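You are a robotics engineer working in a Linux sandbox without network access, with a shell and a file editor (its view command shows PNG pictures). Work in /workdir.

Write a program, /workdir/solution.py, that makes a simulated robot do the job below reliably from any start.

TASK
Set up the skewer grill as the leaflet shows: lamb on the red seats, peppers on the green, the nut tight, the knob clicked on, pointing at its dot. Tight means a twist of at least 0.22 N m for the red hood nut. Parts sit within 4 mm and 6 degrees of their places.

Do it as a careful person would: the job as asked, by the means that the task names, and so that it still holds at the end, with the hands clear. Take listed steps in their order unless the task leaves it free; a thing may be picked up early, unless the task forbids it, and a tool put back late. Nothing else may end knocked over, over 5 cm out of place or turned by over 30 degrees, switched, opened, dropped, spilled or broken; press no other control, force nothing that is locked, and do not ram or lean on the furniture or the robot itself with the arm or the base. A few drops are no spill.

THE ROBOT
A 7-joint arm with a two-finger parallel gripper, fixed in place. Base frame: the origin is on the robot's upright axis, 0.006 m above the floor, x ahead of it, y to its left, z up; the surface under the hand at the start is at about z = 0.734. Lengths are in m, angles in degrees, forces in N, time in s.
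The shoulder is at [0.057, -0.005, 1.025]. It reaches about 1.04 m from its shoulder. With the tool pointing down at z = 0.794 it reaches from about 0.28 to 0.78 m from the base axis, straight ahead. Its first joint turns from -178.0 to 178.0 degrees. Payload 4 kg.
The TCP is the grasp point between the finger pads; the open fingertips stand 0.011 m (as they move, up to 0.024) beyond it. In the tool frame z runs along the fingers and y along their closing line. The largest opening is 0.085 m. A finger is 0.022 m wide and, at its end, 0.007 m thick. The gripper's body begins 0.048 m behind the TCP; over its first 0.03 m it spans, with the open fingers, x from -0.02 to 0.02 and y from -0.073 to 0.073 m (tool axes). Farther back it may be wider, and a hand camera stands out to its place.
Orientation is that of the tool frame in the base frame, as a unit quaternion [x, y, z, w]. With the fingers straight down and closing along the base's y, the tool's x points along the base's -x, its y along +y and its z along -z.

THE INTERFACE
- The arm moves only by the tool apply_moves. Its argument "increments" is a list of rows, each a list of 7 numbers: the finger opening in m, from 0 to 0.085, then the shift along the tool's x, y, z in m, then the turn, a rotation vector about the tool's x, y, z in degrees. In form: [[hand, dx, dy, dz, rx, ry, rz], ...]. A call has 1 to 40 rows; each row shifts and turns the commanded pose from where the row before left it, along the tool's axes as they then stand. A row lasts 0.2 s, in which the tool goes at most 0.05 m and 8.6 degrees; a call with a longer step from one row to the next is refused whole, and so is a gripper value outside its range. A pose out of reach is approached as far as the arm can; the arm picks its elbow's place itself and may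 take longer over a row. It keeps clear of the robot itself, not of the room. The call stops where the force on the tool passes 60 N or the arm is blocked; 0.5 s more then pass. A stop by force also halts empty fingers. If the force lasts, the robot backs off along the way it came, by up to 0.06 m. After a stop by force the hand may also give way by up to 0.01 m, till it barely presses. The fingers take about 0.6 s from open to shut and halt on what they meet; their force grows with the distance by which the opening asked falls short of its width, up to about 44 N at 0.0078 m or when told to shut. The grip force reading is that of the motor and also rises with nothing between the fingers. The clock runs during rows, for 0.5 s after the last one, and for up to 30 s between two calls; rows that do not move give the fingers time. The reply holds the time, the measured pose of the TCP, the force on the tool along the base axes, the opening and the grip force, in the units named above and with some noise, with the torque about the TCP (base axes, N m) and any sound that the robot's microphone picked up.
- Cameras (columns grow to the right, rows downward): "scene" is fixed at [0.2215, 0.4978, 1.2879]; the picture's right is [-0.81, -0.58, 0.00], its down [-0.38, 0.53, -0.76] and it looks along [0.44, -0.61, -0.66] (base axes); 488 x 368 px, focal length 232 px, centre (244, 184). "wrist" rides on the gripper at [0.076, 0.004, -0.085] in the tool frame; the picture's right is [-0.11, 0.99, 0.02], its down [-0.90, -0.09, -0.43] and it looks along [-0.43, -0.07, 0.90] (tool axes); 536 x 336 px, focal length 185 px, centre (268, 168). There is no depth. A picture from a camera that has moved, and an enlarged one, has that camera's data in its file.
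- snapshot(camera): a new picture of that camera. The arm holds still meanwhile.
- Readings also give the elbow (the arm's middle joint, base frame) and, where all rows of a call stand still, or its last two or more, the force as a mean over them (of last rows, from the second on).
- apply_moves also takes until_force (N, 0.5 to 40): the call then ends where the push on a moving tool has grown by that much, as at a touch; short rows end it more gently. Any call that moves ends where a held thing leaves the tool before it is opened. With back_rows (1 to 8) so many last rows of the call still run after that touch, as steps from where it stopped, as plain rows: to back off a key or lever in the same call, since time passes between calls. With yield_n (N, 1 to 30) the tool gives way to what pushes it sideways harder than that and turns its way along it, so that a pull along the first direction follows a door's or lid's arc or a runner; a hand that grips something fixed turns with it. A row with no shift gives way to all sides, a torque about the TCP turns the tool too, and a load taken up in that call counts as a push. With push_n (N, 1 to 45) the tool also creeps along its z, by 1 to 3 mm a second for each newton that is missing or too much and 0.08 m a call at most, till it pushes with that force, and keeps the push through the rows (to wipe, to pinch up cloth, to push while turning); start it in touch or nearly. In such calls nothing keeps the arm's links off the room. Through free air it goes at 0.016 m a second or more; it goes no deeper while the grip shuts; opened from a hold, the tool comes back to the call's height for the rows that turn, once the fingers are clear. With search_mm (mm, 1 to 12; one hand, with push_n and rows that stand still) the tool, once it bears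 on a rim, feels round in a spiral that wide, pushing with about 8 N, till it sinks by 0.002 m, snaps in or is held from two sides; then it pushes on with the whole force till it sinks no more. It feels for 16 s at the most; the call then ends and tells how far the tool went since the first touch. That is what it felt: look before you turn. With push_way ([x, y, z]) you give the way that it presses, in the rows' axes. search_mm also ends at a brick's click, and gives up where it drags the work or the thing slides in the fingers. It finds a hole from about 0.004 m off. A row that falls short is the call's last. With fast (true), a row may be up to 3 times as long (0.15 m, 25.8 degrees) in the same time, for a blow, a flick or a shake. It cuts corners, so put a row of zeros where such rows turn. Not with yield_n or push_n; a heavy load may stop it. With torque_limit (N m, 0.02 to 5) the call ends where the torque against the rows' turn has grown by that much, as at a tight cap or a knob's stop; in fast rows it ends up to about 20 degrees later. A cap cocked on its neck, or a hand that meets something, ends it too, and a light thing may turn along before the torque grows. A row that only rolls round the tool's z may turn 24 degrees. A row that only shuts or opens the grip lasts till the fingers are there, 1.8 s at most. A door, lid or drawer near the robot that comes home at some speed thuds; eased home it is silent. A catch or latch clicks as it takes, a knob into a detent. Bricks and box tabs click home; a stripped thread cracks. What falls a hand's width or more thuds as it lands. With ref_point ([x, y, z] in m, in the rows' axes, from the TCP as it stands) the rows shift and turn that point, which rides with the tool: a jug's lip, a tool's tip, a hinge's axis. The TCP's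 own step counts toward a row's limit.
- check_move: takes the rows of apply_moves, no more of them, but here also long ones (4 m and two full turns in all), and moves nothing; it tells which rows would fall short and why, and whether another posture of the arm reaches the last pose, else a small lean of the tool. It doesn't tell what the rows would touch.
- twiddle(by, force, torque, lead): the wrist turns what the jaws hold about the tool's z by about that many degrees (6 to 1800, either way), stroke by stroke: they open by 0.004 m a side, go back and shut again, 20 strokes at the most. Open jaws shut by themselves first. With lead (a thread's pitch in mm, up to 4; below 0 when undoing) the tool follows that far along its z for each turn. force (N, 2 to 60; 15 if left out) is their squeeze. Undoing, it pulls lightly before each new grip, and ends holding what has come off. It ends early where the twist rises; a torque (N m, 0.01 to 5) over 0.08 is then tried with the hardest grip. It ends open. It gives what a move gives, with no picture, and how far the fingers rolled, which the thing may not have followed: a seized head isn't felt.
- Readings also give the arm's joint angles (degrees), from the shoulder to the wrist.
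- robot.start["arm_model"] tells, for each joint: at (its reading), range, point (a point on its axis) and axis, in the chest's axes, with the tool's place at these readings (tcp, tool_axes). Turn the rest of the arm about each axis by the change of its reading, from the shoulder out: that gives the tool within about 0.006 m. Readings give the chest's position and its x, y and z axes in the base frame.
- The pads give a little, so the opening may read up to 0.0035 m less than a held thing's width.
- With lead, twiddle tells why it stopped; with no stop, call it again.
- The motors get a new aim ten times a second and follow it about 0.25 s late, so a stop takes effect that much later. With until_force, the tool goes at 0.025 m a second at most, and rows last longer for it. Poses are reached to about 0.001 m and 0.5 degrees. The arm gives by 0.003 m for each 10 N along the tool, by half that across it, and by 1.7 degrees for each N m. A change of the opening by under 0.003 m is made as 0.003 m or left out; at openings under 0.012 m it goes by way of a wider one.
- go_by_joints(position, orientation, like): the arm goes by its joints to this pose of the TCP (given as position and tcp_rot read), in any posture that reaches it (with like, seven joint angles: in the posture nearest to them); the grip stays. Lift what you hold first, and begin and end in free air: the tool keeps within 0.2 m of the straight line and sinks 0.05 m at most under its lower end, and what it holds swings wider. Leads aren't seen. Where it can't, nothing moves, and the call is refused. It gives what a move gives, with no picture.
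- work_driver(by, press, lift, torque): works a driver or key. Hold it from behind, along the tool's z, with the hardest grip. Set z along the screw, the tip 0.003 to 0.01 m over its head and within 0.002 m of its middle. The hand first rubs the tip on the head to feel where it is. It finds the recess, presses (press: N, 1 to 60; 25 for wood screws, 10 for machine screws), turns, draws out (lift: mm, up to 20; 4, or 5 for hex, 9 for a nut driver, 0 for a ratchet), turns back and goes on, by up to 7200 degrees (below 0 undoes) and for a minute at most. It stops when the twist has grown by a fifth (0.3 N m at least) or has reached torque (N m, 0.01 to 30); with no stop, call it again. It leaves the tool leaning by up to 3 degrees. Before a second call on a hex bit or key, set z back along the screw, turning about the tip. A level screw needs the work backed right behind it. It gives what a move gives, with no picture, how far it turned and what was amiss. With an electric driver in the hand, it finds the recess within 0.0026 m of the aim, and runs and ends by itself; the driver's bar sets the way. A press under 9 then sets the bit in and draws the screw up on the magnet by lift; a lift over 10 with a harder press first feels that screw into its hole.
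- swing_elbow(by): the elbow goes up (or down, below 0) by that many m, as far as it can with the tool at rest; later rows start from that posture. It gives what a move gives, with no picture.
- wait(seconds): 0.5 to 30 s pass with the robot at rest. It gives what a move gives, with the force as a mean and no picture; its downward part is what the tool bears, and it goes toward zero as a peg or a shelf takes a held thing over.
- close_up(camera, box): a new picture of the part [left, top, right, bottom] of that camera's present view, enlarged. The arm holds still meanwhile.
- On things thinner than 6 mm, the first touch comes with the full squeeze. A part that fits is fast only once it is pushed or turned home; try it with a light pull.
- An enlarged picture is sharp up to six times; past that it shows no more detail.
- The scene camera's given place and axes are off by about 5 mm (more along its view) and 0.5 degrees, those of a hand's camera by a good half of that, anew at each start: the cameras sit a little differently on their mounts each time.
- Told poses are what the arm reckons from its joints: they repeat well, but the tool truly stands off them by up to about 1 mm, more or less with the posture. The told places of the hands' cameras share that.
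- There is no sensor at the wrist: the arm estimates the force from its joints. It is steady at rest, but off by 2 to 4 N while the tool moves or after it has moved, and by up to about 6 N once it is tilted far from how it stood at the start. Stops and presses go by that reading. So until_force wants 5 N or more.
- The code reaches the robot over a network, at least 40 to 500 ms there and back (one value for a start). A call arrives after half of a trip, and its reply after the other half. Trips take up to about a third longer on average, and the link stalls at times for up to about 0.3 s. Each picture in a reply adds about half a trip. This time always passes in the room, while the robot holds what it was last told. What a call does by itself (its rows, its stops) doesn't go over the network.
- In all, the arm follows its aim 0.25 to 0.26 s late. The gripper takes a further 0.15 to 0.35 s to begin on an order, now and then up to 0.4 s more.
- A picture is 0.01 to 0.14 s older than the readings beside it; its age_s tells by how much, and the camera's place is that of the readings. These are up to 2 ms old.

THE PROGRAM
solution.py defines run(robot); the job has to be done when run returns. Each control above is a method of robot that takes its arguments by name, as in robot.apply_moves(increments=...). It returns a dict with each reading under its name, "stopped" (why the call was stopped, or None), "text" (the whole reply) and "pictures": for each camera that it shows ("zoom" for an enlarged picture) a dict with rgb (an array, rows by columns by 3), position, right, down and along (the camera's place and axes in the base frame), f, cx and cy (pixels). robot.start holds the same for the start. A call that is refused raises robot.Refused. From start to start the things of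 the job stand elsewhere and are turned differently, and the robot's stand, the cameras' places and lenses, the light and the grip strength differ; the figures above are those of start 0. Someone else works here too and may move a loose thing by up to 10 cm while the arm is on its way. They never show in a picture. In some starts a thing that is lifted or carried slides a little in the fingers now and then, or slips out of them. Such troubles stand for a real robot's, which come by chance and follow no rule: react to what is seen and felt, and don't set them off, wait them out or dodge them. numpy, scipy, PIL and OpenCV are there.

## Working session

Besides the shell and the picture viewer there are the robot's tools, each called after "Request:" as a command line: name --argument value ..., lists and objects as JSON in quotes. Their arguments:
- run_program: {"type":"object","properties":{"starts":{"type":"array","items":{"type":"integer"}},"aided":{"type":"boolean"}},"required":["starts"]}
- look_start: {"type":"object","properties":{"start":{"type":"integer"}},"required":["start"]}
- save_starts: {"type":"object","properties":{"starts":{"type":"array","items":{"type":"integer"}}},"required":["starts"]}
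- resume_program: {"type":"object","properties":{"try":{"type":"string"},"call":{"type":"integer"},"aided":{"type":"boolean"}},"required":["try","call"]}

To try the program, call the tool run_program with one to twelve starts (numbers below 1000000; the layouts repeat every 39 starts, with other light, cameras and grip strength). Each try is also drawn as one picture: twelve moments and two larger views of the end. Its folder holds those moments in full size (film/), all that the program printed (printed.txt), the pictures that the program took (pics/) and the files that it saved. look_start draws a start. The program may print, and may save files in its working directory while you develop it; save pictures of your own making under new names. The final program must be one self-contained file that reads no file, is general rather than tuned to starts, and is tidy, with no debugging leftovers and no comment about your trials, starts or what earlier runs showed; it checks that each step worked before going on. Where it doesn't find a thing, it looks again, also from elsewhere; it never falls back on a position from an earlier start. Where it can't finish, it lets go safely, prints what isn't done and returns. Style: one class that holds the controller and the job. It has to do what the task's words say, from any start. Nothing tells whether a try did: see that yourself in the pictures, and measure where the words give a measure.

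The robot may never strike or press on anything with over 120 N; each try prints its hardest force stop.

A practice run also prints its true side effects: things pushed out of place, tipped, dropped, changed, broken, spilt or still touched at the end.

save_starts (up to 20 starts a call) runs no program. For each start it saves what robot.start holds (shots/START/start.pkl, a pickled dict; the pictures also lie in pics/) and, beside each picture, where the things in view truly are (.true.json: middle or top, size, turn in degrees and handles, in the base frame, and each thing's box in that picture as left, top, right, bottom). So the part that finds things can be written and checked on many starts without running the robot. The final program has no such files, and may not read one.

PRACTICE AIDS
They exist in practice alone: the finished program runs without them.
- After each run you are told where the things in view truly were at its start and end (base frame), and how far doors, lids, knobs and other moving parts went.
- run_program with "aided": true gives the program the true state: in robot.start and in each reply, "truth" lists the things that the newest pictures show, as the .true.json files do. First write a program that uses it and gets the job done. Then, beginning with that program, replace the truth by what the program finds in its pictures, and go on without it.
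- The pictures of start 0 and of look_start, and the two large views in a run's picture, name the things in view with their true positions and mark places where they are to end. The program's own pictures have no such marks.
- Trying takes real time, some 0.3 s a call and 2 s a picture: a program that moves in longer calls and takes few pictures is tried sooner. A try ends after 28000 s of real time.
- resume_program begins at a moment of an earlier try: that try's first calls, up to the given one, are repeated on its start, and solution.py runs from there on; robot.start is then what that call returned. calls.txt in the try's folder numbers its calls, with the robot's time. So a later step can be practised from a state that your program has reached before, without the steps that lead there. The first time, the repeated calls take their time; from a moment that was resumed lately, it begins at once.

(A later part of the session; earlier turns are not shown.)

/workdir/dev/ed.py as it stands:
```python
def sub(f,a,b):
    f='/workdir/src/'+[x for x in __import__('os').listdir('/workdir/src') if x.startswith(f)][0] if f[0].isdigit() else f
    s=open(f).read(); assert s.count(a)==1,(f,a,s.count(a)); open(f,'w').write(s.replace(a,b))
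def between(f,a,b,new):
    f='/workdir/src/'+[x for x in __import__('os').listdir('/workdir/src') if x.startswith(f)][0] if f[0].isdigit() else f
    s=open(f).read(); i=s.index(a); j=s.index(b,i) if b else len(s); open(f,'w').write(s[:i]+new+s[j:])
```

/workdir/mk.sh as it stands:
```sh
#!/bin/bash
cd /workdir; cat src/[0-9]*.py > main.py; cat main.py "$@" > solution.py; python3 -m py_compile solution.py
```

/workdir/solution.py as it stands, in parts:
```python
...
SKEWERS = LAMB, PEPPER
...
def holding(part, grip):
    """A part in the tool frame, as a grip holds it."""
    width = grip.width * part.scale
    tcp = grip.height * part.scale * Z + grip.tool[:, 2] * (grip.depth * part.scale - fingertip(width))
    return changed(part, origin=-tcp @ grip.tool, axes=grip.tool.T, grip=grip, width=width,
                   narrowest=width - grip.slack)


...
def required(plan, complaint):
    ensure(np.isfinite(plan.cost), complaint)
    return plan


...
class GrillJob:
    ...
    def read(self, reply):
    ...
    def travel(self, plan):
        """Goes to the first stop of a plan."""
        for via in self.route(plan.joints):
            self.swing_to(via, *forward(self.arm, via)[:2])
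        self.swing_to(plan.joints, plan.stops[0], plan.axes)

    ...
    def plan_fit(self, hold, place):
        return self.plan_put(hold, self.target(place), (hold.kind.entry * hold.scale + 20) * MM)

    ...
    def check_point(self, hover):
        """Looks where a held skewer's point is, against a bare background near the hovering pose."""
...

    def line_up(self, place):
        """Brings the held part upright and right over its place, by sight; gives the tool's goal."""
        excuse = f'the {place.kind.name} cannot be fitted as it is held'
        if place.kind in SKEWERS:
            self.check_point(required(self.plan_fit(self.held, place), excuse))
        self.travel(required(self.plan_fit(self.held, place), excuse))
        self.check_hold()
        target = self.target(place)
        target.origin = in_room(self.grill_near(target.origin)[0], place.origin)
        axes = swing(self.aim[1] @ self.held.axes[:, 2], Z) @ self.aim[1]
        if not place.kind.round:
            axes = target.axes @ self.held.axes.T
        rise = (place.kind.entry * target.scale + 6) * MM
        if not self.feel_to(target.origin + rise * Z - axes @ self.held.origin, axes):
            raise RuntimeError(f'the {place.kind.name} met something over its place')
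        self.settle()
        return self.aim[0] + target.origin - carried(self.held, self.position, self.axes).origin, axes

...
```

```bash
cd /workdir && python - <<'E'
exec(open('dev/ed.py').read())
sub('70','''    def line_up(self, place):
        """Brings the held part upright and right over its place, by sight; gives the tool's goal."""
        excuse = f'the {place.kind.name} cannot be fitted as it is held'
        if place.kind in SKEWERS:
            self.check_point(required(self.plan_fit(self.held, place), excuse))
        self.travel(required(self.plan_fit(self.held, place), excuse))
''','''    def plan_hover(self, place):
        """The way to fit the held part; where there is none, its grip counts as one that has failed there."""
        excuse = f'the {place.kind.name} cannot be fitted as it is held'
        plan = self.plan_fit(self.held, place)
        if np.isinf(plan.cost):
            meant = required(self.plan_fit(holding(self.held, self.held.grip), place), excuse)
            self.failures.append((meant.stops[1], meant.axes))
        return required(plan, excuse)

    def line_up(self, place):
        """Brings the held part upright and right over its place, by sight; gives the tool's goal."""
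        if place.kind in SKEWERS:
            self.check_point(self.plan_hover(place))
        self.travel(self.plan_hover(place))
''')
E
python final.py && python -c "import ast;ast.parse(open('solution.py').read())" && cp solution.py dev/release_056.py && rm -rf dev/src_056 && cp -r src dev/src_056 && grep -n "def sight_hold" -A25 src/*.py | head -60
```

```text
2195 lines; over 120: 0
src/45_search.py:401:def sight_hold(view, held):
src/45_search.py-402-    """How a part sits in the fingers, where it may have slid or turned; all is in the tool frame."""
src/45_search.py-403-    def merit(other):
src/45_search.py-404-        return other.score - 0.04 * (other is not kept) - norm(rotation_vector(other.axes @ kept.axes.T)) / 120
src/45_search.py-405-
src/45_search.py-406-    part = pivoted(held, held.grip.height)
src/45_search.py-407-    play, plane = leeway(part.kind, 0.6) * (1, 0.6, 1, 0.3, 0.6, 0.3), (X, Z)
src/45_search.py-408-    pitches, spins = np.arange(-30, 31, 5), [0]
src/45_search.py-409-    if held.kind in SKEWERS:  # only the handle is fitted here, which tells little along the line of sight
src/45_search.py-410-        part = pivoted(held, held.grip.height, shape=held.kind.shape[-1:])
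src/45_search.py-411-        play, pitches = np.array([1, 0.5, 1, 0, 0, 0]), [0]
src/45_search.py-412-        plane = 0.6 * unit(np.cross(Y, in_room(held, 0.15 * Z) - view.eye)), 0.05 * Y
src/45_search.py-413-    elif not held.kind.round:
src/45_search.py-414-        play, spins = leeway(part.kind, 0.6), np.arange(-28, 29, 7)
src/45_search.py-415-    kept = refine([view], part, (), play)
src/45_search.py-416-    poses = [(about(Y, pitch) @ part.axes @ about(Z, spin), np.zeros(3)) for pitch in pitches for spin in spins]
src/45_search.py-417-    slid = [refine([view], rough, (), 2 * play)
src/45_search.py-418-            for rough in by_edges([view], part.kind, part.scale, [middle_of(part)], poses, 1.8, 3, plane)]
src/45_search.py-419-    part = max([kept] + [other for other in slid if evidence(view, other) > evidence(view, kept)], key=merit)
src/45_search.py-420-    return changed(held, origin=part.origin, axes=part.axes, score=part.score)
```

Request:
run_program --starts '[114,117,118,119,120,121]'

```text
start 114: the program ran to its end; ended at 1704 s after 1153 calls; force stops 0; side effects: none; picture: runs/056_start114/film.png
truly, at the start (base frame, m): skewer grill middle [0.478, 0.127, 0.859], turned -90.0 degrees; drip cup middle [0.346, 0.465, 0.764], turned -133.0 degrees; drip cup middle [0.385, 0.357, 0.764], turned 158.0 degrees; drip cup middle [0.369, 0.246, 0.764], turned 163.0 degrees; drip cup middle [0.428, 0.472, 0.764], turned -157.0 degrees; drip cup middle [0.457, 0.373, 0.764], turned -81.0 degrees; drip cup middle [0.472, 0.298, 0.764], turned 153.0 degrees; lamb skewer middle [0.689, -0.064, 0.754], turned -156.0 degrees; pepper skewer middle [0.642, -0.17, 0.828], turned -83.0 degrees; lamb skewer middle [0.63, -0.077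, 0.828], turned -84.0 degrees; pepper skewer middle [0.703, -0.201, 0.756], turned 10.0 degrees; lamb skewer middle [0.636, -0.126, 0.828], turned -114.0 degrees; pepper skewer middle [0.617, -0.198, 0.826], turned -77.0 degrees; heater guard middle [0.583, 0.497, 0.817], turned -96.0 degrees; grill hood middle [0.41, -0.195, 0.764], turned -58.0 degrees; red hood nut middle [0.577, 0.361, 0.76], turned 135.0 degrees
truly, at the end (base frame, m): skewer grill middle [0.478, 0.128, 0.859], turned -90.0 degrees; drip cup middle [0.448, 0.094, 0.796], turned -96.0 degrees; drip cup middle [0.507, 0.06, 0.796], turned 101.0 degrees; drip cup middle [0.448, 0.162, 0.796], turned 157.0 degrees; drip cup middle [0.565, 0.094, 0.796], turned 152.0 degrees; lamb skewer middle [0.445, 0.167, 0.864], turned -27.0 degrees; pepper skewer middle [0.445, 0.098, 0.864], turned 49.0 degrees; lamb skewer middle [0.502, 0.061, 0.864], turned 30.0 degrees; pepper skewer middle [0.568, 0.093, 0.864], turned -22.0 degrees; heater guard middle [0.506, 0.127, 0.849], turned -104.0 degrees; grill hood middle [0.507, 0.127, 0.953], turned -48.0 degrees; red hood nut middle [0.506, 0.128, 0.981], turned -36.0 degrees; orange timer knob middle [0.371, 0.128, 0.784], turned -89.0 degrees
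Mishap: the cup slipped out of the fingers.
Mishap: the lamb skewer met something over its place.
Mishap: the lamb skewer slipped out of the fingers.
Mishap: the knob met something over its place.
The grill is set up.

start 117: the program ran to its end; ended at 1684 s after 1019 calls; force stops 0; side effects: none; picture: runs/056_start117/film.png
truly, at the start (base frame, m): skewer grill middle [0.521, 0.03, 0.852], turned -107.0 degrees; drip cup middle [0.497, 0.352, 0.759], turned 123.0 degrees; drip cup middle [0.457, 0.276, 0.756], turned -84.0 degrees; drip cup middle [0.51, 0.171, 0.759], turned 109.0 degrees; drip cup middle [0.638, 0.31, 0.759], turned -11.0 degrees; drip cup middle [0.572, 0.265, 0.759], turned -74.0 degrees; drip cup middle [0.571, 0.163, 0.759], turned 69.0 degrees; lamb skewer middle [0.622, -0.175, 0.822], turned -106.0 degrees; pepper skewer middle [0.584, -0.312, 0.822], turned -133.0 degrees; lamb skewer middle [0.589, -0.209, 0.822], turned -110.0 degrees; pepper skewer middle [0.499, -0.303, 0.762], turned 7.0 degrees; lamb skewer middle [0.655, -0.294, 0.75], turned 20.0 degrees; pepper skewer middle [0.682, -0.395, 0.751], turned -77.0 degrees; heater guard middle [0.809, 0.316, 0.801], turned -164.0 degrees; grill hood middle [0.362, -0.246, 0.76], turned 12.0 degrees; red hood nut middle [0.764, 0.164, 0.745], turned 103.0 degrees
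truly, at the end (base frame, m): skewer grill middle [0.521, 0.03, 0.852], turned -107.0 degrees; drip cup middle [0.592, -0.026, 0.791], turned 122.0 degrees; drip cup middle [0.482, 0.008, 0.791], turned 171.0 degrees; drip cup middle [0.501, 0.069, 0.791], turned 153.0 degrees; drip cup middle [0.527, -0.04, 0.791], turned -146.0 degrees; drip cup middle [0.611, 0.037, 0.791], turned 71.0 degrees; lamb skewer middle [0.531, -0.039, 0.857], turned -79.0 degrees; pepper skewer middle [0.593, -0.03, 0.857], turned -99.0 degrees; lamb skewer middle [0.612, 0.034, 0.857], turned -77.0 degrees; lamb skewer middle [0.5, 0.074, 0.857], turned -28.0 degrees; pepper skewer middle [0.477, 0.007, 0.857], turned 65.0 degrees; heater guard middle [0.546, 0.023, 0.843], turned -143.0 degrees; grill hood middle [0.546, 0.022, 0.944], turned 20.0 degrees; red hood nut middle [0.547, 0.022, 0.971], turned 179.0 degrees; orange timer knob middle [0.421, 0.061, 0.779], turned -107.0 degrees
Mishap: no knob can be gripped.
The grill is set up.

start 118: the program ran to its end; ended at 1339 s after 821 calls; force stops 0; side effects: none; picture: runs/056_start118/film.png
truly, at the start (base frame, m): skewer grill middle [0.572, 0.248, 0.852], turned -90.0 degrees; drip cup middle [0.405, 0.531, 0.767], turned 100.0 degrees; drip cup middle [0.357, 0.499, 0.767], turned 58.0 degrees; drip cup middle [0.366, 0.383, 0.767], turned -30.0 degrees; drip cup middle [0.455, 0.632, 0.756], turned -145.0 degrees; drip cup middle [0.46, 0.495, 0.767], turned 4.0 degrees; drip cup middle [0.504, 0.419, 0.767], turned 32.0 degrees; lamb skewer middle [0.606, 0.106, 0.824], turned -84.0 degrees; pepper skewer middle [0.631, -0.026, 0.824], turned -88.0 degrees; lamb skewer middle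 [0.687, 0.07, 0.756], turned -148.0 degrees; pepper skewer middle [0.702, -0.096, 0.757], turned 150.0 degrees; lamb skewer middle [0.63, 0.018, 0.824], turned -88.0 degrees; pepper skewer middle [0.627, -0.164, 0.757], turned 74.0 degrees; heater guard middle [0.656, 0.534, 0.804], turned -27.0 degrees; grill hood middle [0.426, -0.057, 0.765], turned 16.0 degrees; red hood nut middle [0.626, 0.421, 0.762], turned 148.0 degrees
truly, at the end (base frame, m): skewer grill middle [0.573, 0.248, 0.852], turned -90.0 degrees; drip cup middle [0.545, 0.217, 0.795], turned 93.0 degrees; drip cup middle [0.544, 0.278, 0.795], turned 153.0 degrees; drip cup middle [0.599, 0.187, 0.795], turned 121.0 degrees; drip cup middle [0.598, 0.31, 0.795], turned -46.0 degrees; drip cup middle [0.652, 0.279, 0.795], turned 19.0 degrees; lamb skewer middle [0.601, 0.184, 0.857], turned -67.0 degrees; lamb skewer middle [0.543, 0.283, 0.857], turned 35.0 degrees; pepper skewer middle [0.545, 0.222, 0.857], turned -79.0 degrees; pepper skewer middle [0.596, 0.315, 0.857], turned -51.0 degrees; heater guard middle [0.598, 0.247, 0.843], turned -72.0 degrees; grill hood middle [0.597, 0.248, 0.939], turned 108.0 degrees; red hood nut middle [0.598, 0.248, 0.964], turned 38.0 degrees; orange timer knob middle [0.474, 0.248, 0.783], turned -88.0 degrees
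The grill is set up.

start 119: the program ran to its end; ended at 1662 s after 971 calls; force stops 0; side effects: none; picture: runs/056_start119/film.png
truly, at the start (base frame, m): skewer grill middle [0.51, 0.054, 0.857], turned -106.0 degrees; drip cup middle [0.443, 0.442, 0.774], turned -111.0 degrees; drip cup middle [0.39, 0.333, 0.763], turned 115.0 degrees; drip cup middle [0.432, 0.254, 0.774], turned -145.0 degrees; drip cup middle [0.544, 0.409, 0.774], turned -113.0 degrees; drip cup middle [0.507, 0.304, 0.774], turned 58.0 degrees; drip cup middle [0.518, 0.213, 0.774], turned -40.0 degrees; lamb skewer middle [0.563, -0.097, 0.829], turned -87.0 degrees; pepper skewer middle [0.569, -0.226, 0.829], turned -87.0 degrees; lamb skewer middle [0.512, -0.168, 0.773], turned -12.0 degrees; pepper skewer middle [0.511, -0.259, 0.774], turned -22.0 degrees; lamb skewer middle [0.567, -0.183, 0.829], turned -87.0 degrees; pepper skewer middle [0.533, -0.359, 0.769], turned 105.0 degrees; heater guard middle [0.698, 0.365, 0.821], turned -32.0 degrees; grill hood middle [0.357, -0.204, 0.772], turned -66.0 degrees; red hood nut middle [0.622, 0.277, 0.77], turned 103.0 degrees
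truly, at the end (base frame, m): skewer grill middle [0.51, 0.053, 0.857], turned -106.0 degrees; drip cup middle [0.476, 0.032, 0.801], turned -108.0 degrees; drip cup middle [0.517, -0.012, 0.801], turned -99.0 degrees; drip cup middle [0.492, 0.09, 0.801], turned 38.0 degrees; drip cup middle [0.551, 0.104, 0.801], turned 63.0 degrees; lamb skewer middle [0.521, -0.013, 0.862], turned -83.0 degrees; lamb skewer middle [0.49, 0.093, 0.862], turned 4.0 degrees; pepper skewer middle [0.472, 0.03, 0.862], turned 57.0 degrees; pepper skewer middle [0.556, 0.106, 0.862], turned -93.0 degrees; heater guard middle [0.535, 0.047, 0.848], turned -88.0 degrees; grill hood middle [0.534, 0.045, 0.941], turned -61.0 degrees; red hood nut middle [0.534, 0.046, 0.966], turned -9.0 degrees; orange timer knob middle [0.418, 0.08, 0.79], turned -106.0 degrees
Mishap: the pepper skewer slipped out of the fingers.
Mishap: the pepper skewer slipped out of the fingers.
The grill is set up.

start 120: the program ran to its end; ended at 1470 s after 982 calls; force stops 0; side effects: none; picture: runs/056_start120/film.png
truly, at the start (base frame, m): skewer grill middle [0.48, 0.154, 0.866], turned -88.0 degrees; drip cup middle [0.381, 0.481, 0.773], turned 160.0 degrees; drip cup middle [0.366, 0.411, 0.773], turned -96.0 degrees; drip cup middle [0.381, 0.315, 0.773], turned 19.0 degrees; drip cup middle [0.495, 0.5, 0.773], turned -23.0 degrees; drip cup middle [0.453, 0.397, 0.773], turned 111.0 degrees; drip cup middle [0.461, 0.301, 0.773], turned 20.0 degrees; lamb skewer middle [0.693, 0.01, 0.767], turned 168.0 degrees; pepper skewer middle [0.719, -0.028, 0.764], turned -5.0 degrees; lamb skewer middle [0.624, -0.023, 0.836], turned -95.0 degrees; pepper skewer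 middle [0.742, -0.181, 0.765], turned -155.0 degrees; lamb skewer middle [0.652, -0.068, 0.836], turned -44.0 degrees; pepper skewer middle [0.683, -0.203, 0.836], turned -79.0 degrees; heater guard middle [0.649, 0.535, 0.815], turned -150.0 degrees; grill hood middle [0.47, -0.193, 0.774], turned -88.0 degrees; red hood nut middle [0.608, 0.291, 0.768], turned -21.0 degrees
truly, at the end (base frame, m): skewer grill middle [0.48, 0.154, 0.866], turned -88.0 degrees; drip cup middle [0.45, 0.186, 0.805], turned 41.0 degrees; drip cup middle [0.508, 0.09, 0.805], turned -101.0 degrees; drip cup middle [0.451, 0.121, 0.805], turned 5.0 degrees; drip cup middle [0.564, 0.189, 0.805], turned 102.0 degrees; drip cup middle [0.506, 0.221, 0.805], turned 19.0 degrees; lamb skewer middle [0.448, 0.19, 0.871], turned 49.0 degrees; pepper skewer middle [0.505, 0.224, 0.871], turned -169.0 degrees; lamb skewer middle [0.564, 0.194, 0.871], turned -85.0 degrees; pepper skewer middle [0.452, 0.118, 0.871], turned -12.0 degrees; lamb skewer middle [0.507, 0.086, 0.871], turned -8.0 degrees; heater guard middle [0.507, 0.156, 0.857], turned -132.0 degrees; grill hood middle [0.506, 0.154, 0.958], turned -8.0 degrees; red hood nut middle [0.507, 0.155, 0.985], turned -15.0 degrees; orange timer knob middle [0.375, 0.151, 0.793], turned -89.0 degrees
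The grill is set up.

start 121: the program ran to its end; ended at 1763 s after 1058 calls; force stops 0; side effects: none; picture: runs/056_start121/film.png
truly, at the start (base frame, m): skewer grill middle [0.557, 0.018, 0.857], turned -119.0 degrees; drip cup middle [0.482, 0.349, 0.774], turned 159.0 degrees; drip cup middle [0.478, 0.221, 0.774], turned 64.0 degrees; drip cup middle [0.569, 0.312, 0.774], turned -168.0 degrees; drip cup middle [0.663, 0.387, 0.763], turned -86.0 degrees; drip cup middle [0.586, 0.258, 0.774], turned -130.0 degrees; drip cup middle [0.558, 0.163, 0.774], turned -99.0 degrees; lamb skewer middle [0.597, -0.168, 0.829], turned -114.0 degrees; pepper skewer middle [0.563, -0.246, 0.829], turned -114.0 degrees; lamb skewer middle [0.662, -0.236, 0.764], turned -5.0 degrees; pepper skewer middle [0.527, -0.324, 0.829], turned -114.0 degrees; lamb skewer middle [0.546, -0.285, 0.829], turned -114.0 degrees; pepper skewer middle [0.627, -0.364, 0.765], turned 121.0 degrees; heater guard middle [0.798, 0.313, 0.81], turned -133.0 degrees; grill hood middle [0.385, -0.163, 0.772], turned 47.0 degrees; red hood nut middle [0.631, 0.233, 0.77], turned 129.0 degrees
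truly, at the end (base frame, m): skewer grill middle [0.557, 0.018, 0.857], turned -119.0 degrees; drip cup middle [0.549, -0.046, 0.801], turned -51.0 degrees; drip cup middle [0.61, -0.046, 0.801], turned -4.0 degrees; drip cup middle [0.548, 0.058, 0.801], turned 155.0 degrees; drip cup middle [0.518, 0.004, 0.801], turned -107.0 degrees; drip cup middle [0.64, 0.007, 0.801], turned -150.0 degrees; lamb skewer middle [0.638, 0.004, 0.862], turned -75.0 degrees; pepper skewer middle [0.607, -0.049, 0.862], turned 76.0 degrees; lamb skewer middle [0.548, -0.051, 0.862], turned 116.0 degrees; pepper skewer middle [0.518, 0.009, 0.862], turned -73.0 degrees; heater guard middle [0.58, 0.007, 0.849], turned -119.0 degrees; grill hood middle [0.579, 0.005, 0.942], turned 50.0 degrees; red hood nut middle [0.579, 0.006, 0.967], turned -78.0 degrees; orange timer knob middle [0.473, 0.065, 0.79], turned -120.0 degrees
Mishap: the lamb skewer slipped out of the fingers.
Mishap: the hood slipped out of the fingers.
Mishap: the hood slipped out of the fingers.
Mishap: the hood slipped out of the fingers.
The grill is set up.
```

```bash
cd /workdir && cat dev/ends.py && python dev/ends.py 056_start114 056_start117 056_start118 056_start119 056_start120 056_start121; ls runs/056_start114
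```

```text
# end views of runs: python dev/ends.py RUN...
import sys,cv2,numpy as np
ims=[]
for r in sys.argv[1:]:
    im=cv2.imread('runs/%s/film.png'%r)[600:]
    cv2.putText(im,r,(4,16),0,.5,(0,255,255)); ims.append(im)
cv2.imwrite('v/a.png',np.vstack(ims))
calls.txt
film
film.png
pics
printed.txt
solution.py
```

View /workdir/v/a.png

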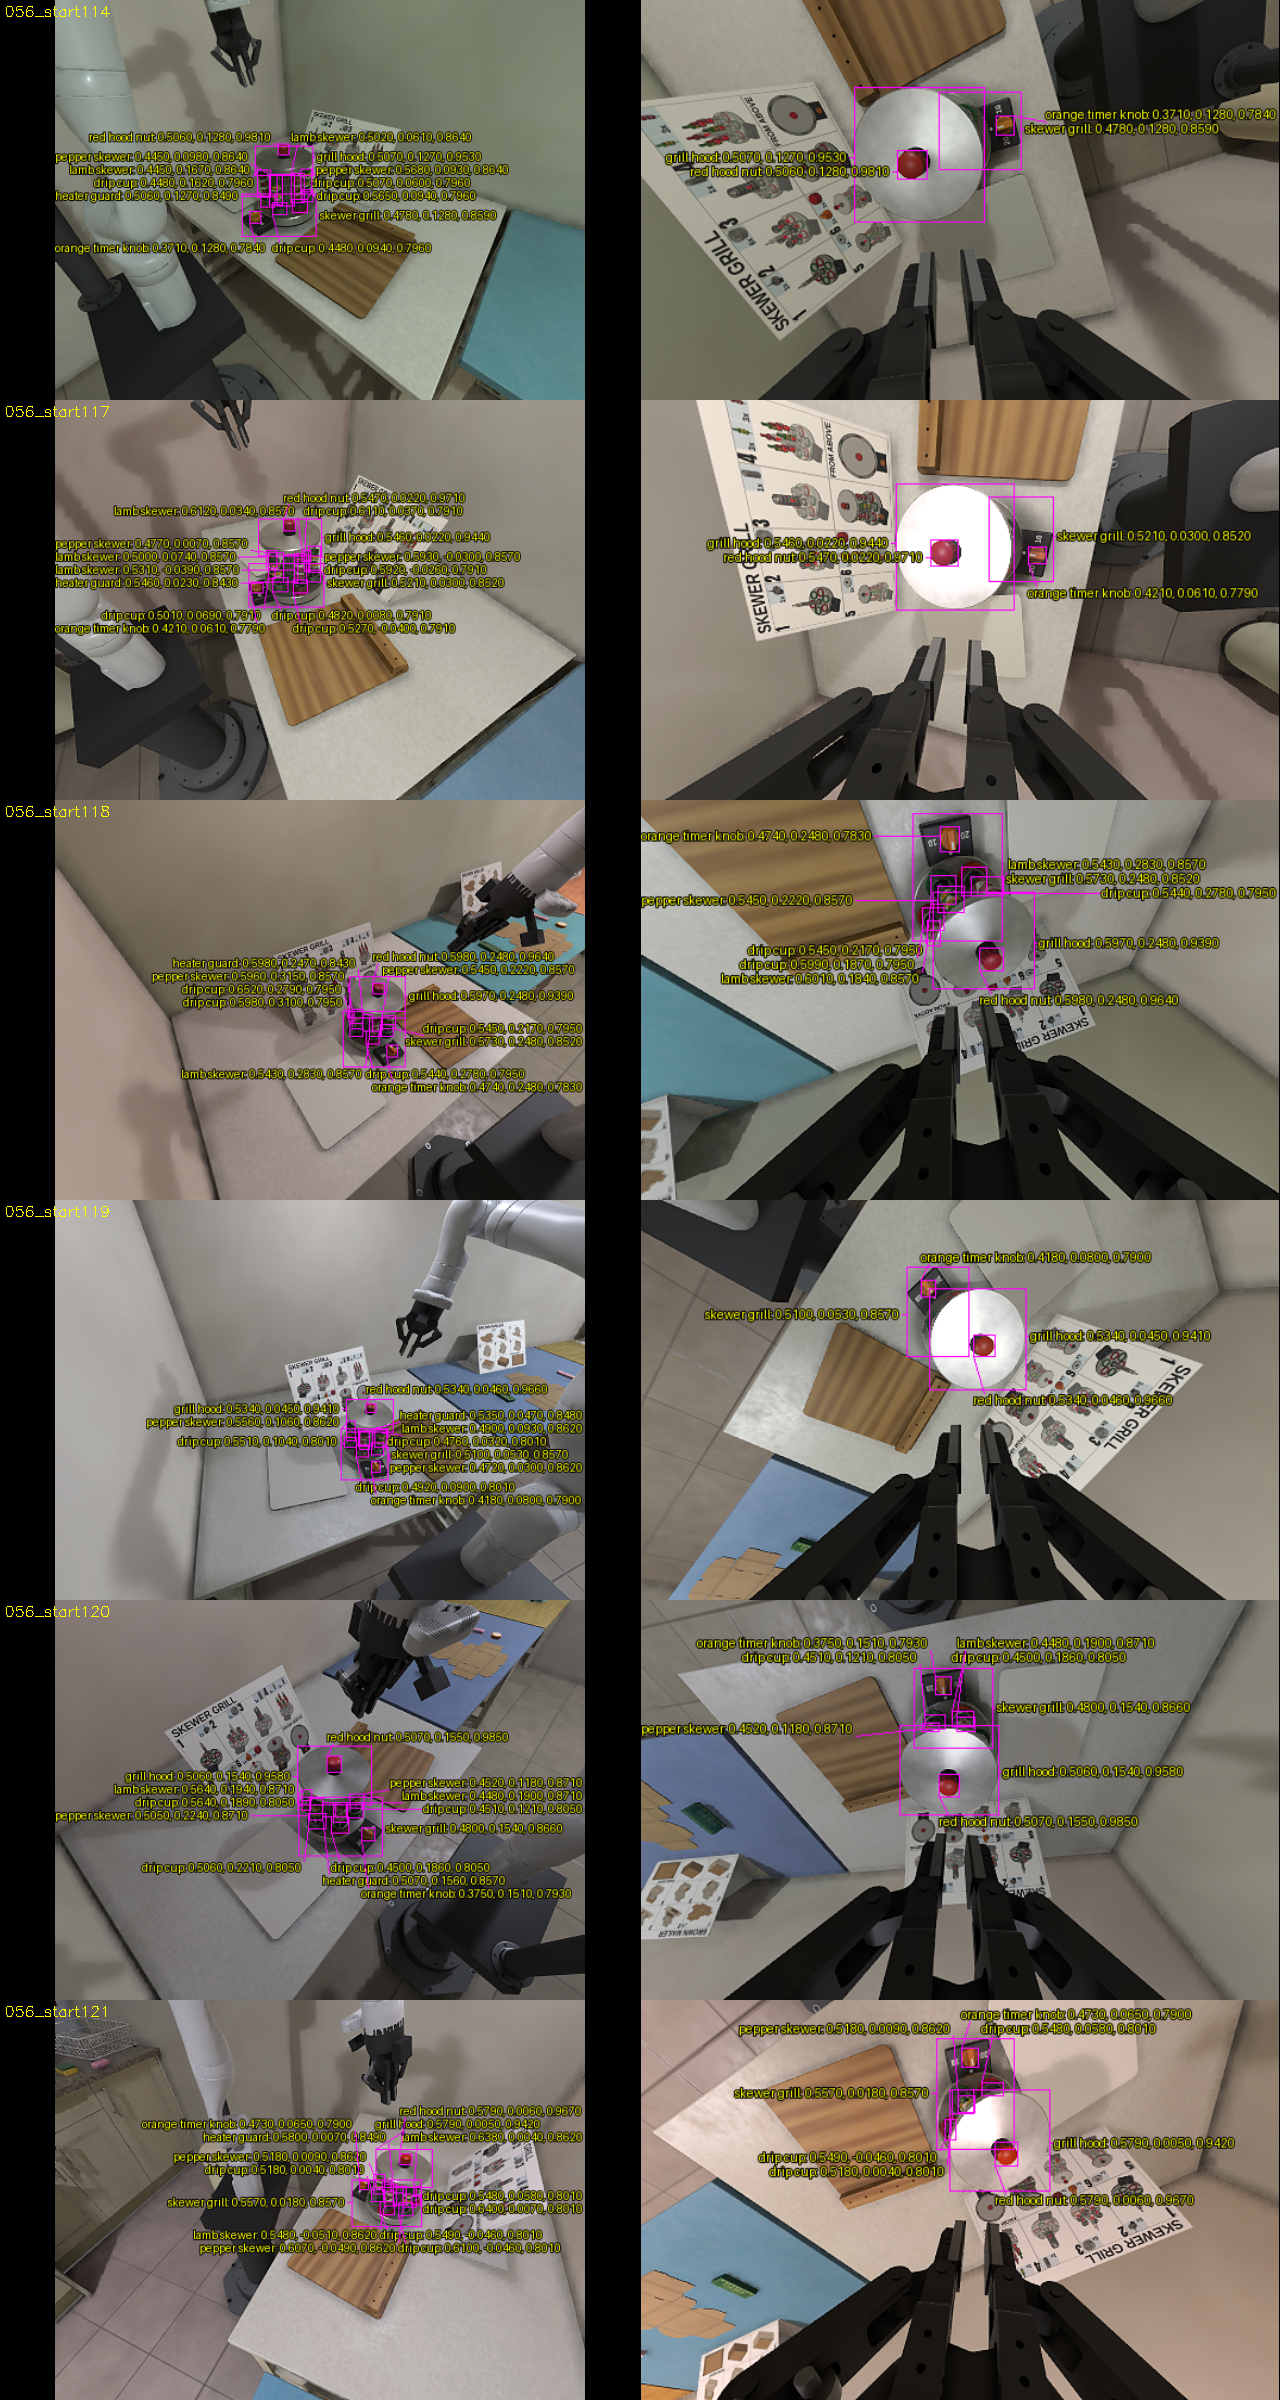

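```bash
cd /workdir; head -5 runs/056_start121/calls.txt; wc -l runs/056_start121/calls.txt; ls runs/056_start121/pics | wc -l; ls runs/056_start121/pics | tail -5
```

```text
1 8.0 s go_by_joints
2 9.2 s wait
3 9.4 s close_up
4 9.8 s close_up
5 10.1 s close_up
1056 runs/056_start121/calls.txt
826
877_zoom.png
887_zoom.json
887_zoom.png
890_zoom.json
890_zoom.png
```

Request:
run_program --starts '[122,123,124,125,126,127]'

```text
start 122: the program ran to its end; ended at 1368 s after 908 calls; force stops 0; side effects: none; picture: runs/057_start122/film.png
truly, at the start (base frame, m): skewer grill middle [0.471, 0.228, 0.856], turned -64.0 degrees; drip cup middle [0.356, 0.566, 0.775], turned 42.0 degrees; drip cup middle [0.334, 0.463, 0.77], turned -95.0 degrees; drip cup middle [0.413, 0.394, 0.775], turned 55.0 degrees; drip cup middle [0.452, 0.598, 0.775], turned -148.0 degrees; drip cup middle [0.455, 0.486, 0.775], turned 177.0 degrees; drip cup middle [0.496, 0.438, 0.775], turned -113.0 degrees; lamb skewer middle [0.641, 0.055, 0.829], turned -97.0 degrees; pepper skewer middle [0.57, -0.075, 0.775], turned 148.0 degrees; lamb skewer middle [0.635, 0.013, 0.829], turned -125.0 degrees; pepper skewer middle [0.679, -0.159, 0.764], turned -19.0 degrees; lamb skewer middle [0.761, 0.0, 0.764], turned -8.0 degrees; pepper skewer middle [0.706, -0.17, 0.765], turned -27.0 degrees; heater guard middle [0.662, 0.546, 0.81], turned -143.0 degrees; grill hood middle [0.434, -0.11, 0.773], turned -69.0 degrees; red hood nut middle [0.658, 0.471, 0.76], turned -68.0 degrees
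truly, at the end (base frame, m): skewer grill middle [0.472, 0.228, 0.856], turned -64.0 degrees; drip cup middle [0.528, 0.287, 0.801], turned 76.0 degrees; drip cup middle [0.461, 0.189, 0.801], turned -166.0 degrees; drip cup middle [0.434, 0.242, 0.801], turned -159.0 degrees; drip cup middle [0.468, 0.292, 0.801], turned 164.0 degrees; lamb skewer middle [0.529, 0.292, 0.861], turned -72.0 degrees; lamb skewer middle [0.524, 0.184, 0.861], turned -95.0 degrees; pepper skewer middle [0.473, 0.292, 0.861], turned -150.0 degrees; pepper skewer middle [0.464, 0.187, 0.861], turned 125.0 degrees; heater guard middle [0.494, 0.238, 0.848], turned 172.0 degrees; grill hood middle [0.494, 0.239, 0.94], turned 12.0 degrees; red hood nut middle [0.494, 0.238, 0.964], turned 119.0 degrees; orange timer knob middle [0.386, 0.187, 0.79], turned -65.0 degrees
Mishap: the cup was not gripped.
Mishap: the hood slipped out of the fingers.
The grill is set up.

start 123: the program ran to its end; ended at 1347 s after 855 calls; force stops 0; side effects: none; picture: runs/057_start123/film.png
truly, at the start (base frame, m): skewer grill middle [0.416, 0.297, 0.859], turned -87.0 degrees; drip cup middle [0.314, 0.666, 0.767], turned -59.0 degrees; drip cup middle [0.352, 0.581, 0.767], turned -168.0 degrees; drip cup middle [0.3, 0.515, 0.767], turned -150.0 degrees; drip cup middle [0.398, 0.649, 0.767], turned -179.0 degrees; drip cup middle [0.412, 0.545, 0.767], turned 172.0 degrees; drip cup middle [0.379, 0.488, 0.767], turned 85.0 degrees; lamb skewer middle [0.583, 0.153, 0.829], turned -83.0 degrees; pepper skewer middle [0.599, 0.015, 0.829], turned -83.0 degrees; lamb skewer middle [0.588, 0.107, 0.829], turned -83.0 degrees; pepper skewer middle [0.656, 0.001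, 0.759], turned -22.0 degrees; lamb skewer middle [0.593, 0.061, 0.829], turned -83.0 degrees; pepper skewer middle [0.68, -0.108, 0.758], turned 163.0 degrees; heater guard middle [0.613, 0.753, 0.768], turned 165.0 degrees; grill hood middle [0.424, -0.035, 0.767], turned 138.0 degrees; orange timer knob middle [0.513, 0.443, 0.764], turned -117.0 degrees
truly, at the end (base frame, m): skewer grill middle [0.416, 0.297, 0.859], turned -87.0 degrees; drip cup middle [0.446, 0.233, 0.798], turned 4.0 degrees; drip cup middle [0.385, 0.328, 0.798], turned -6.0 degrees; drip cup middle [0.387, 0.264, 0.798], turned 168.0 degrees; drip cup middle [0.501, 0.269, 0.798], turned 128.0 degrees; lamb skewer middle [0.497, 0.337, 0.864], turned -52.0 degrees; lamb skewer middle [0.446, 0.229, 0.864], turned -51.0 degrees; pepper skewer middle [0.502, 0.263, 0.864], turned 122.0 degrees; lamb skewer middle [0.381, 0.329, 0.864], turned 136.0 degrees; pepper skewer middle [0.386, 0.259, 0.864], turned 144.0 degrees; heater guard middle [0.442, 0.298, 0.85], turned -70.0 degrees; grill hood middle [0.442, 0.298, 0.951], turned 150.0 degrees; red hood nut middle [0.443, 0.298, 0.978], turned -63.0 degrees; orange timer knob middle [0.312, 0.292, 0.786], turned -87.0 degrees
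Mishap: the pepper skewer slipped out of the fingers.
The grill is set up.

start 124: the program ran to its end; ended at 1498 s after 921 calls; force stops 0; side effects: none; picture: runs/057_start124/film.png
truly, at the start (base frame, m): skewer grill middle [0.451, 0.196, 0.852], turned -101.0 degrees; drip cup middle [0.327, 0.531, 0.769], turned 8.0 degrees; drip cup middle [0.362, 0.432, 0.769], turned 88.0 degrees; drip cup middle [0.348, 0.368, 0.769], turned -55.0 degrees; drip cup middle [0.471, 0.562, 0.769], turned -47.0 degrees; drip cup middle [0.438, 0.442, 0.769], turned -80.0 degrees; drip cup middle [0.468, 0.368, 0.769], turned -53.0 degrees; lamb skewer middle [0.548, -0.131, 0.825], turned -119.0 degrees; pepper skewer middle [0.563, -0.003, 0.825], turned -96.0 degrees; lamb skewer middle [0.558, -0.045, 0.825], turned -96.0 degrees; pepper skewer middle [0.614, -0.186, 0.761], turned 5.0 degrees; lamb skewer middle [0.553, -0.087, 0.825], turned -96.0 degrees; pepper skewer middle [0.489, -0.253, 0.764], turned 100.0 degrees; heater guard middle [0.562, 0.543, 0.816], turned 32.0 degrees; grill hood middle [0.329, -0.062, 0.768], turned 171.0 degrees; red hood nut middle [0.507, 0.44, 0.765], turned -55.0 degrees
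truly, at the end (base frame, m): skewer grill middle [0.399, 0.228, 0.852], turned -104.0 degrees; drip cup middle [0.364, 0.206, 0.797], turned 172.0 degrees; drip cup middle [0.409, 0.163, 0.797], turned 97.0 degrees; drip cup middle [0.466, 0.181, 0.797], turned -112.0 degrees; pepper skewer middle [0.365, 0.21, 0.856], turned -84.0 degrees; lamb skewer middle [0.412, 0.16, 0.856], turned 130.0 degrees; pepper skewer middle [0.469, 0.177, 0.856], turned 112.0 degrees; heater guard middle [0.423, 0.223, 0.843], turned -27.0 degrees; grill hood middle [0.423, 0.222, 0.935], turned 173.0 degrees; red hood nut middle [0.423, 0.222, 0.96], turned 33.0 degrees; orange timer knob middle [0.307, 0.251, 0.786], turned -103.0 degrees
Mishap: the pictures disagree on where the grill stands.
The grill is set up.

start 125: the program ran to its end; ended at 1497 s after 889 calls; force stops 0; side effects: none; picture: runs/057_start125/film.png
truly, at the start (base frame, m): skewer grill middle [0.467, 0.058, 0.865], turned -86.0 degrees; drip cup middle [0.468, 0.433, 0.775], turned 164.0 degrees; drip cup middle [0.427, 0.316, 0.775], turned 27.0 degrees; drip cup middle [0.427, 0.252, 0.775], turned 121.0 degrees; drip cup middle [0.584, 0.412, 0.775], turned -108.0 degrees; drip cup middle [0.503, 0.317, 0.775], turned 33.0 degrees; drip cup middle [0.553, 0.21, 0.775], turned -45.0 degrees; lamb skewer middle [0.657, -0.12, 0.764], turned -60.0 degrees; pepper skewer middle [0.51, -0.264, 0.835], turned -108.0 degrees; lamb skewer middle [0.443, -0.177, 0.774], turned 20.0 degrees; pepper skewer middle [0.495, -0.31, 0.835], turned -141.0 degrees; lamb skewer middle [0.569, -0.254, 0.764], turned -29.0 degrees; pepper skewer middle [0.487, -0.356, 0.835], turned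 -121.0 degrees; heater guard middle [0.722, 0.333, 0.815], turned -72.0 degrees; grill hood middle [0.328, -0.301, 0.774], turned 28.0 degrees; red hood nut middle [0.609, 0.3, 0.77], turned -120.0 degrees
truly, at the end (base frame, m): skewer grill middle [0.467, 0.058, 0.865], turned -86.0 degrees; drip cup middle [0.439, 0.024, 0.805], turned -79.0 degrees; drip cup middle [0.499, -0.004, 0.805], turned -29.0 degrees; drip cup middle [0.552, 0.033, 0.805], turned 13.0 degrees; drip cup middle [0.547, 0.096, 0.805], turned -17.0 degrees; pepper skewer middle [0.438, 0.029, 0.869], turned -60.0 degrees; lamb skewer middle [0.498, -0.009, 0.869], turned 173.0 degrees; pepper skewer middle [0.556, 0.03, 0.869], turned -73.0 degrees; heater guard middle [0.494, 0.061, 0.855], turned -55.0 degrees; grill hood middle [0.494, 0.061, 0.955], turned 34.0 degrees; red hood nut middle [0.494, 0.06, 0.982], turned 69.0 degrees; orange timer knob middle [0.365, 0.051, 0.793], turned -86.0 degrees
The grill is set up.

start 126: the program ran to its end; ended at 1491 s after 884 calls; force stops 0; side effects: none; picture: runs/057_start126/film.png
truly, at the start (base frame, m): skewer grill middle [0.431, 0.116, 0.848], turned -73.0 degrees; drip cup middle [0.297, 0.423, 0.761], turned 7.0 degrees; drip cup middle [0.32, 0.357, 0.761], turned 101.0 degrees; drip cup middle [0.287, 0.264, 0.757], turned -72.0 degrees; drip cup middle [0.42, 0.484, 0.761], turned -49.0 degrees; drip cup middle [0.357, 0.415, 0.761], turned -97.0 degrees; drip cup middle [0.367, 0.353, 0.761], turned -73.0 degrees; lamb skewer middle [0.572, -0.042, 0.819], turned -86.0 degrees; pepper skewer middle [0.582, -0.176, 0.819], turned -86.0 degrees; lamb skewer middle [0.639, -0.102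, 0.75], turned -153.0 degrees; pepper skewer middle [0.66, -0.243, 0.752], turned 148.0 degrees; lamb skewer middle [0.578, -0.131, 0.819], turned -86.0 degrees; pepper skewer middle [0.57, -0.337, 0.751], turned 75.0 degrees; heater guard middle [0.549, 0.347, 0.81], turned 37.0 degrees; grill hood middle [0.393, -0.123, 0.76], turned 110.0 degrees; red hood nut middle [0.473, 0.383, 0.757], turned 134.0 degrees
truly, at the end (base frame, m): skewer grill middle [0.432, 0.116, 0.848], turned -73.0 degrees; drip cup middle [0.413, 0.079, 0.79], turned -100.0 degrees; drip cup middle [0.5, 0.17, 0.79], turned 86.0 degrees; drip cup middle [0.395, 0.139, 0.79], turned 21.0 degrees; drip cup middle [0.438, 0.183, 0.79], turned 4.0 degrees; lamb skewer middle [0.5, 0.175, 0.853], turned -60.0 degrees; lamb skewer middle [0.393, 0.136, 0.853], turned 157.0 degrees; pepper skewer middle [0.413, 0.075, 0.853], turned -115.0 degrees; pepper skewer middle [0.436, 0.186, 0.853], turned -177.0 degrees; heater guard middle [0.456, 0.125, 0.839], turned 9.0 degrees; grill hood middle [0.456, 0.124, 0.936], turned 108.0 degrees; red hood nut middle [0.456, 0.124, 0.962], turned 128.0 degrees; orange timer knob middle [0.336, 0.087, 0.778], turned -72.0 degrees
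Mishap: the cup was not gripped.
Mishap: the lamb skewer slipped out of the fingers.
The grill is set up.

start 127: the program ran to its end; ended at 1378 s after 920 calls; force stops 0; side effects: none; picture: runs/057_start127/film.png
truly, at the start (base frame, m): skewer grill middle [0.501, 0.336, 0.837], turned -53.0 degrees; drip cup middle [0.32, 0.667, 0.755], turned -74.0 degrees; drip cup middle [0.337, 0.544, 0.755], turned -30.0 degrees; drip cup middle [0.339, 0.461, 0.755], turned -75.0 degrees; drip cup middle [0.38, 0.679, 0.755], turned -142.0 degrees; drip cup middle [0.438, 0.572, 0.755], turned 44.0 degrees; drip cup middle [0.431, 0.496, 0.755], turned 52.0 degrees; lamb skewer middle [0.632, 0.111, 0.81], turned -80.0 degrees; pepper skewer middle [0.601, 0.233, 0.81], turned -49.0 degrees; lamb skewer middle [0.611, 0.192, 0.81], turned -76.0 degrees; pepper skewer middle [0.642, 0.07, 0.81], turned -76.0 degrees; lamb skewer middle [0.621, 0.151, 0.81], turned -76.0 degrees; pepper skewer middle [0.711, -0.008, 0.747], turned 127.0 degrees; heater guard middle [0.508, 0.674, 0.801], turned -175.0 degrees; grill hood middle [0.516, 0.072, 0.754], turned -76.0 degrees; red hood nut middle [0.487, 0.544, 0.751], turned -69.0 degrees
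truly, at the end (base frame, m): skewer grill middle [0.501, 0.336, 0.837], turned -53.0 degrees; drip cup middle [0.555, 0.303, 0.783], turned -31.0 degrees; drip cup middle [0.461, 0.343, 0.783], turned 179.0 degrees; drip cup middle [0.497, 0.296, 0.783], turned 9.0 degrees; lamb skewer middle [0.558, 0.301, 0.842], turned -78.0 degrees; lamb skewer middle [0.464, 0.343, 0.842], turned -55.0 degrees; pepper skewer middle [0.498, 0.292, 0.842], turned 106.0 degrees; heater guard middle [0.52, 0.35, 0.829], turned -165.0 degrees; grill hood middle [0.521, 0.35, 0.92], turned -14.0 degrees; red hood nut middle [0.52, 0.35, 0.944], turned -148.0 degrees; orange timer knob middle [0.426, 0.28, 0.772], turned -55.0 degrees
Mishap: the cup was not gripped.
The grill is set up.
```

```bash
cd /workdir && python dev/ends.py 057_start122 057_start123 057_start124 057_start125 057_start126 057_start127
```

```text
(no output)
```

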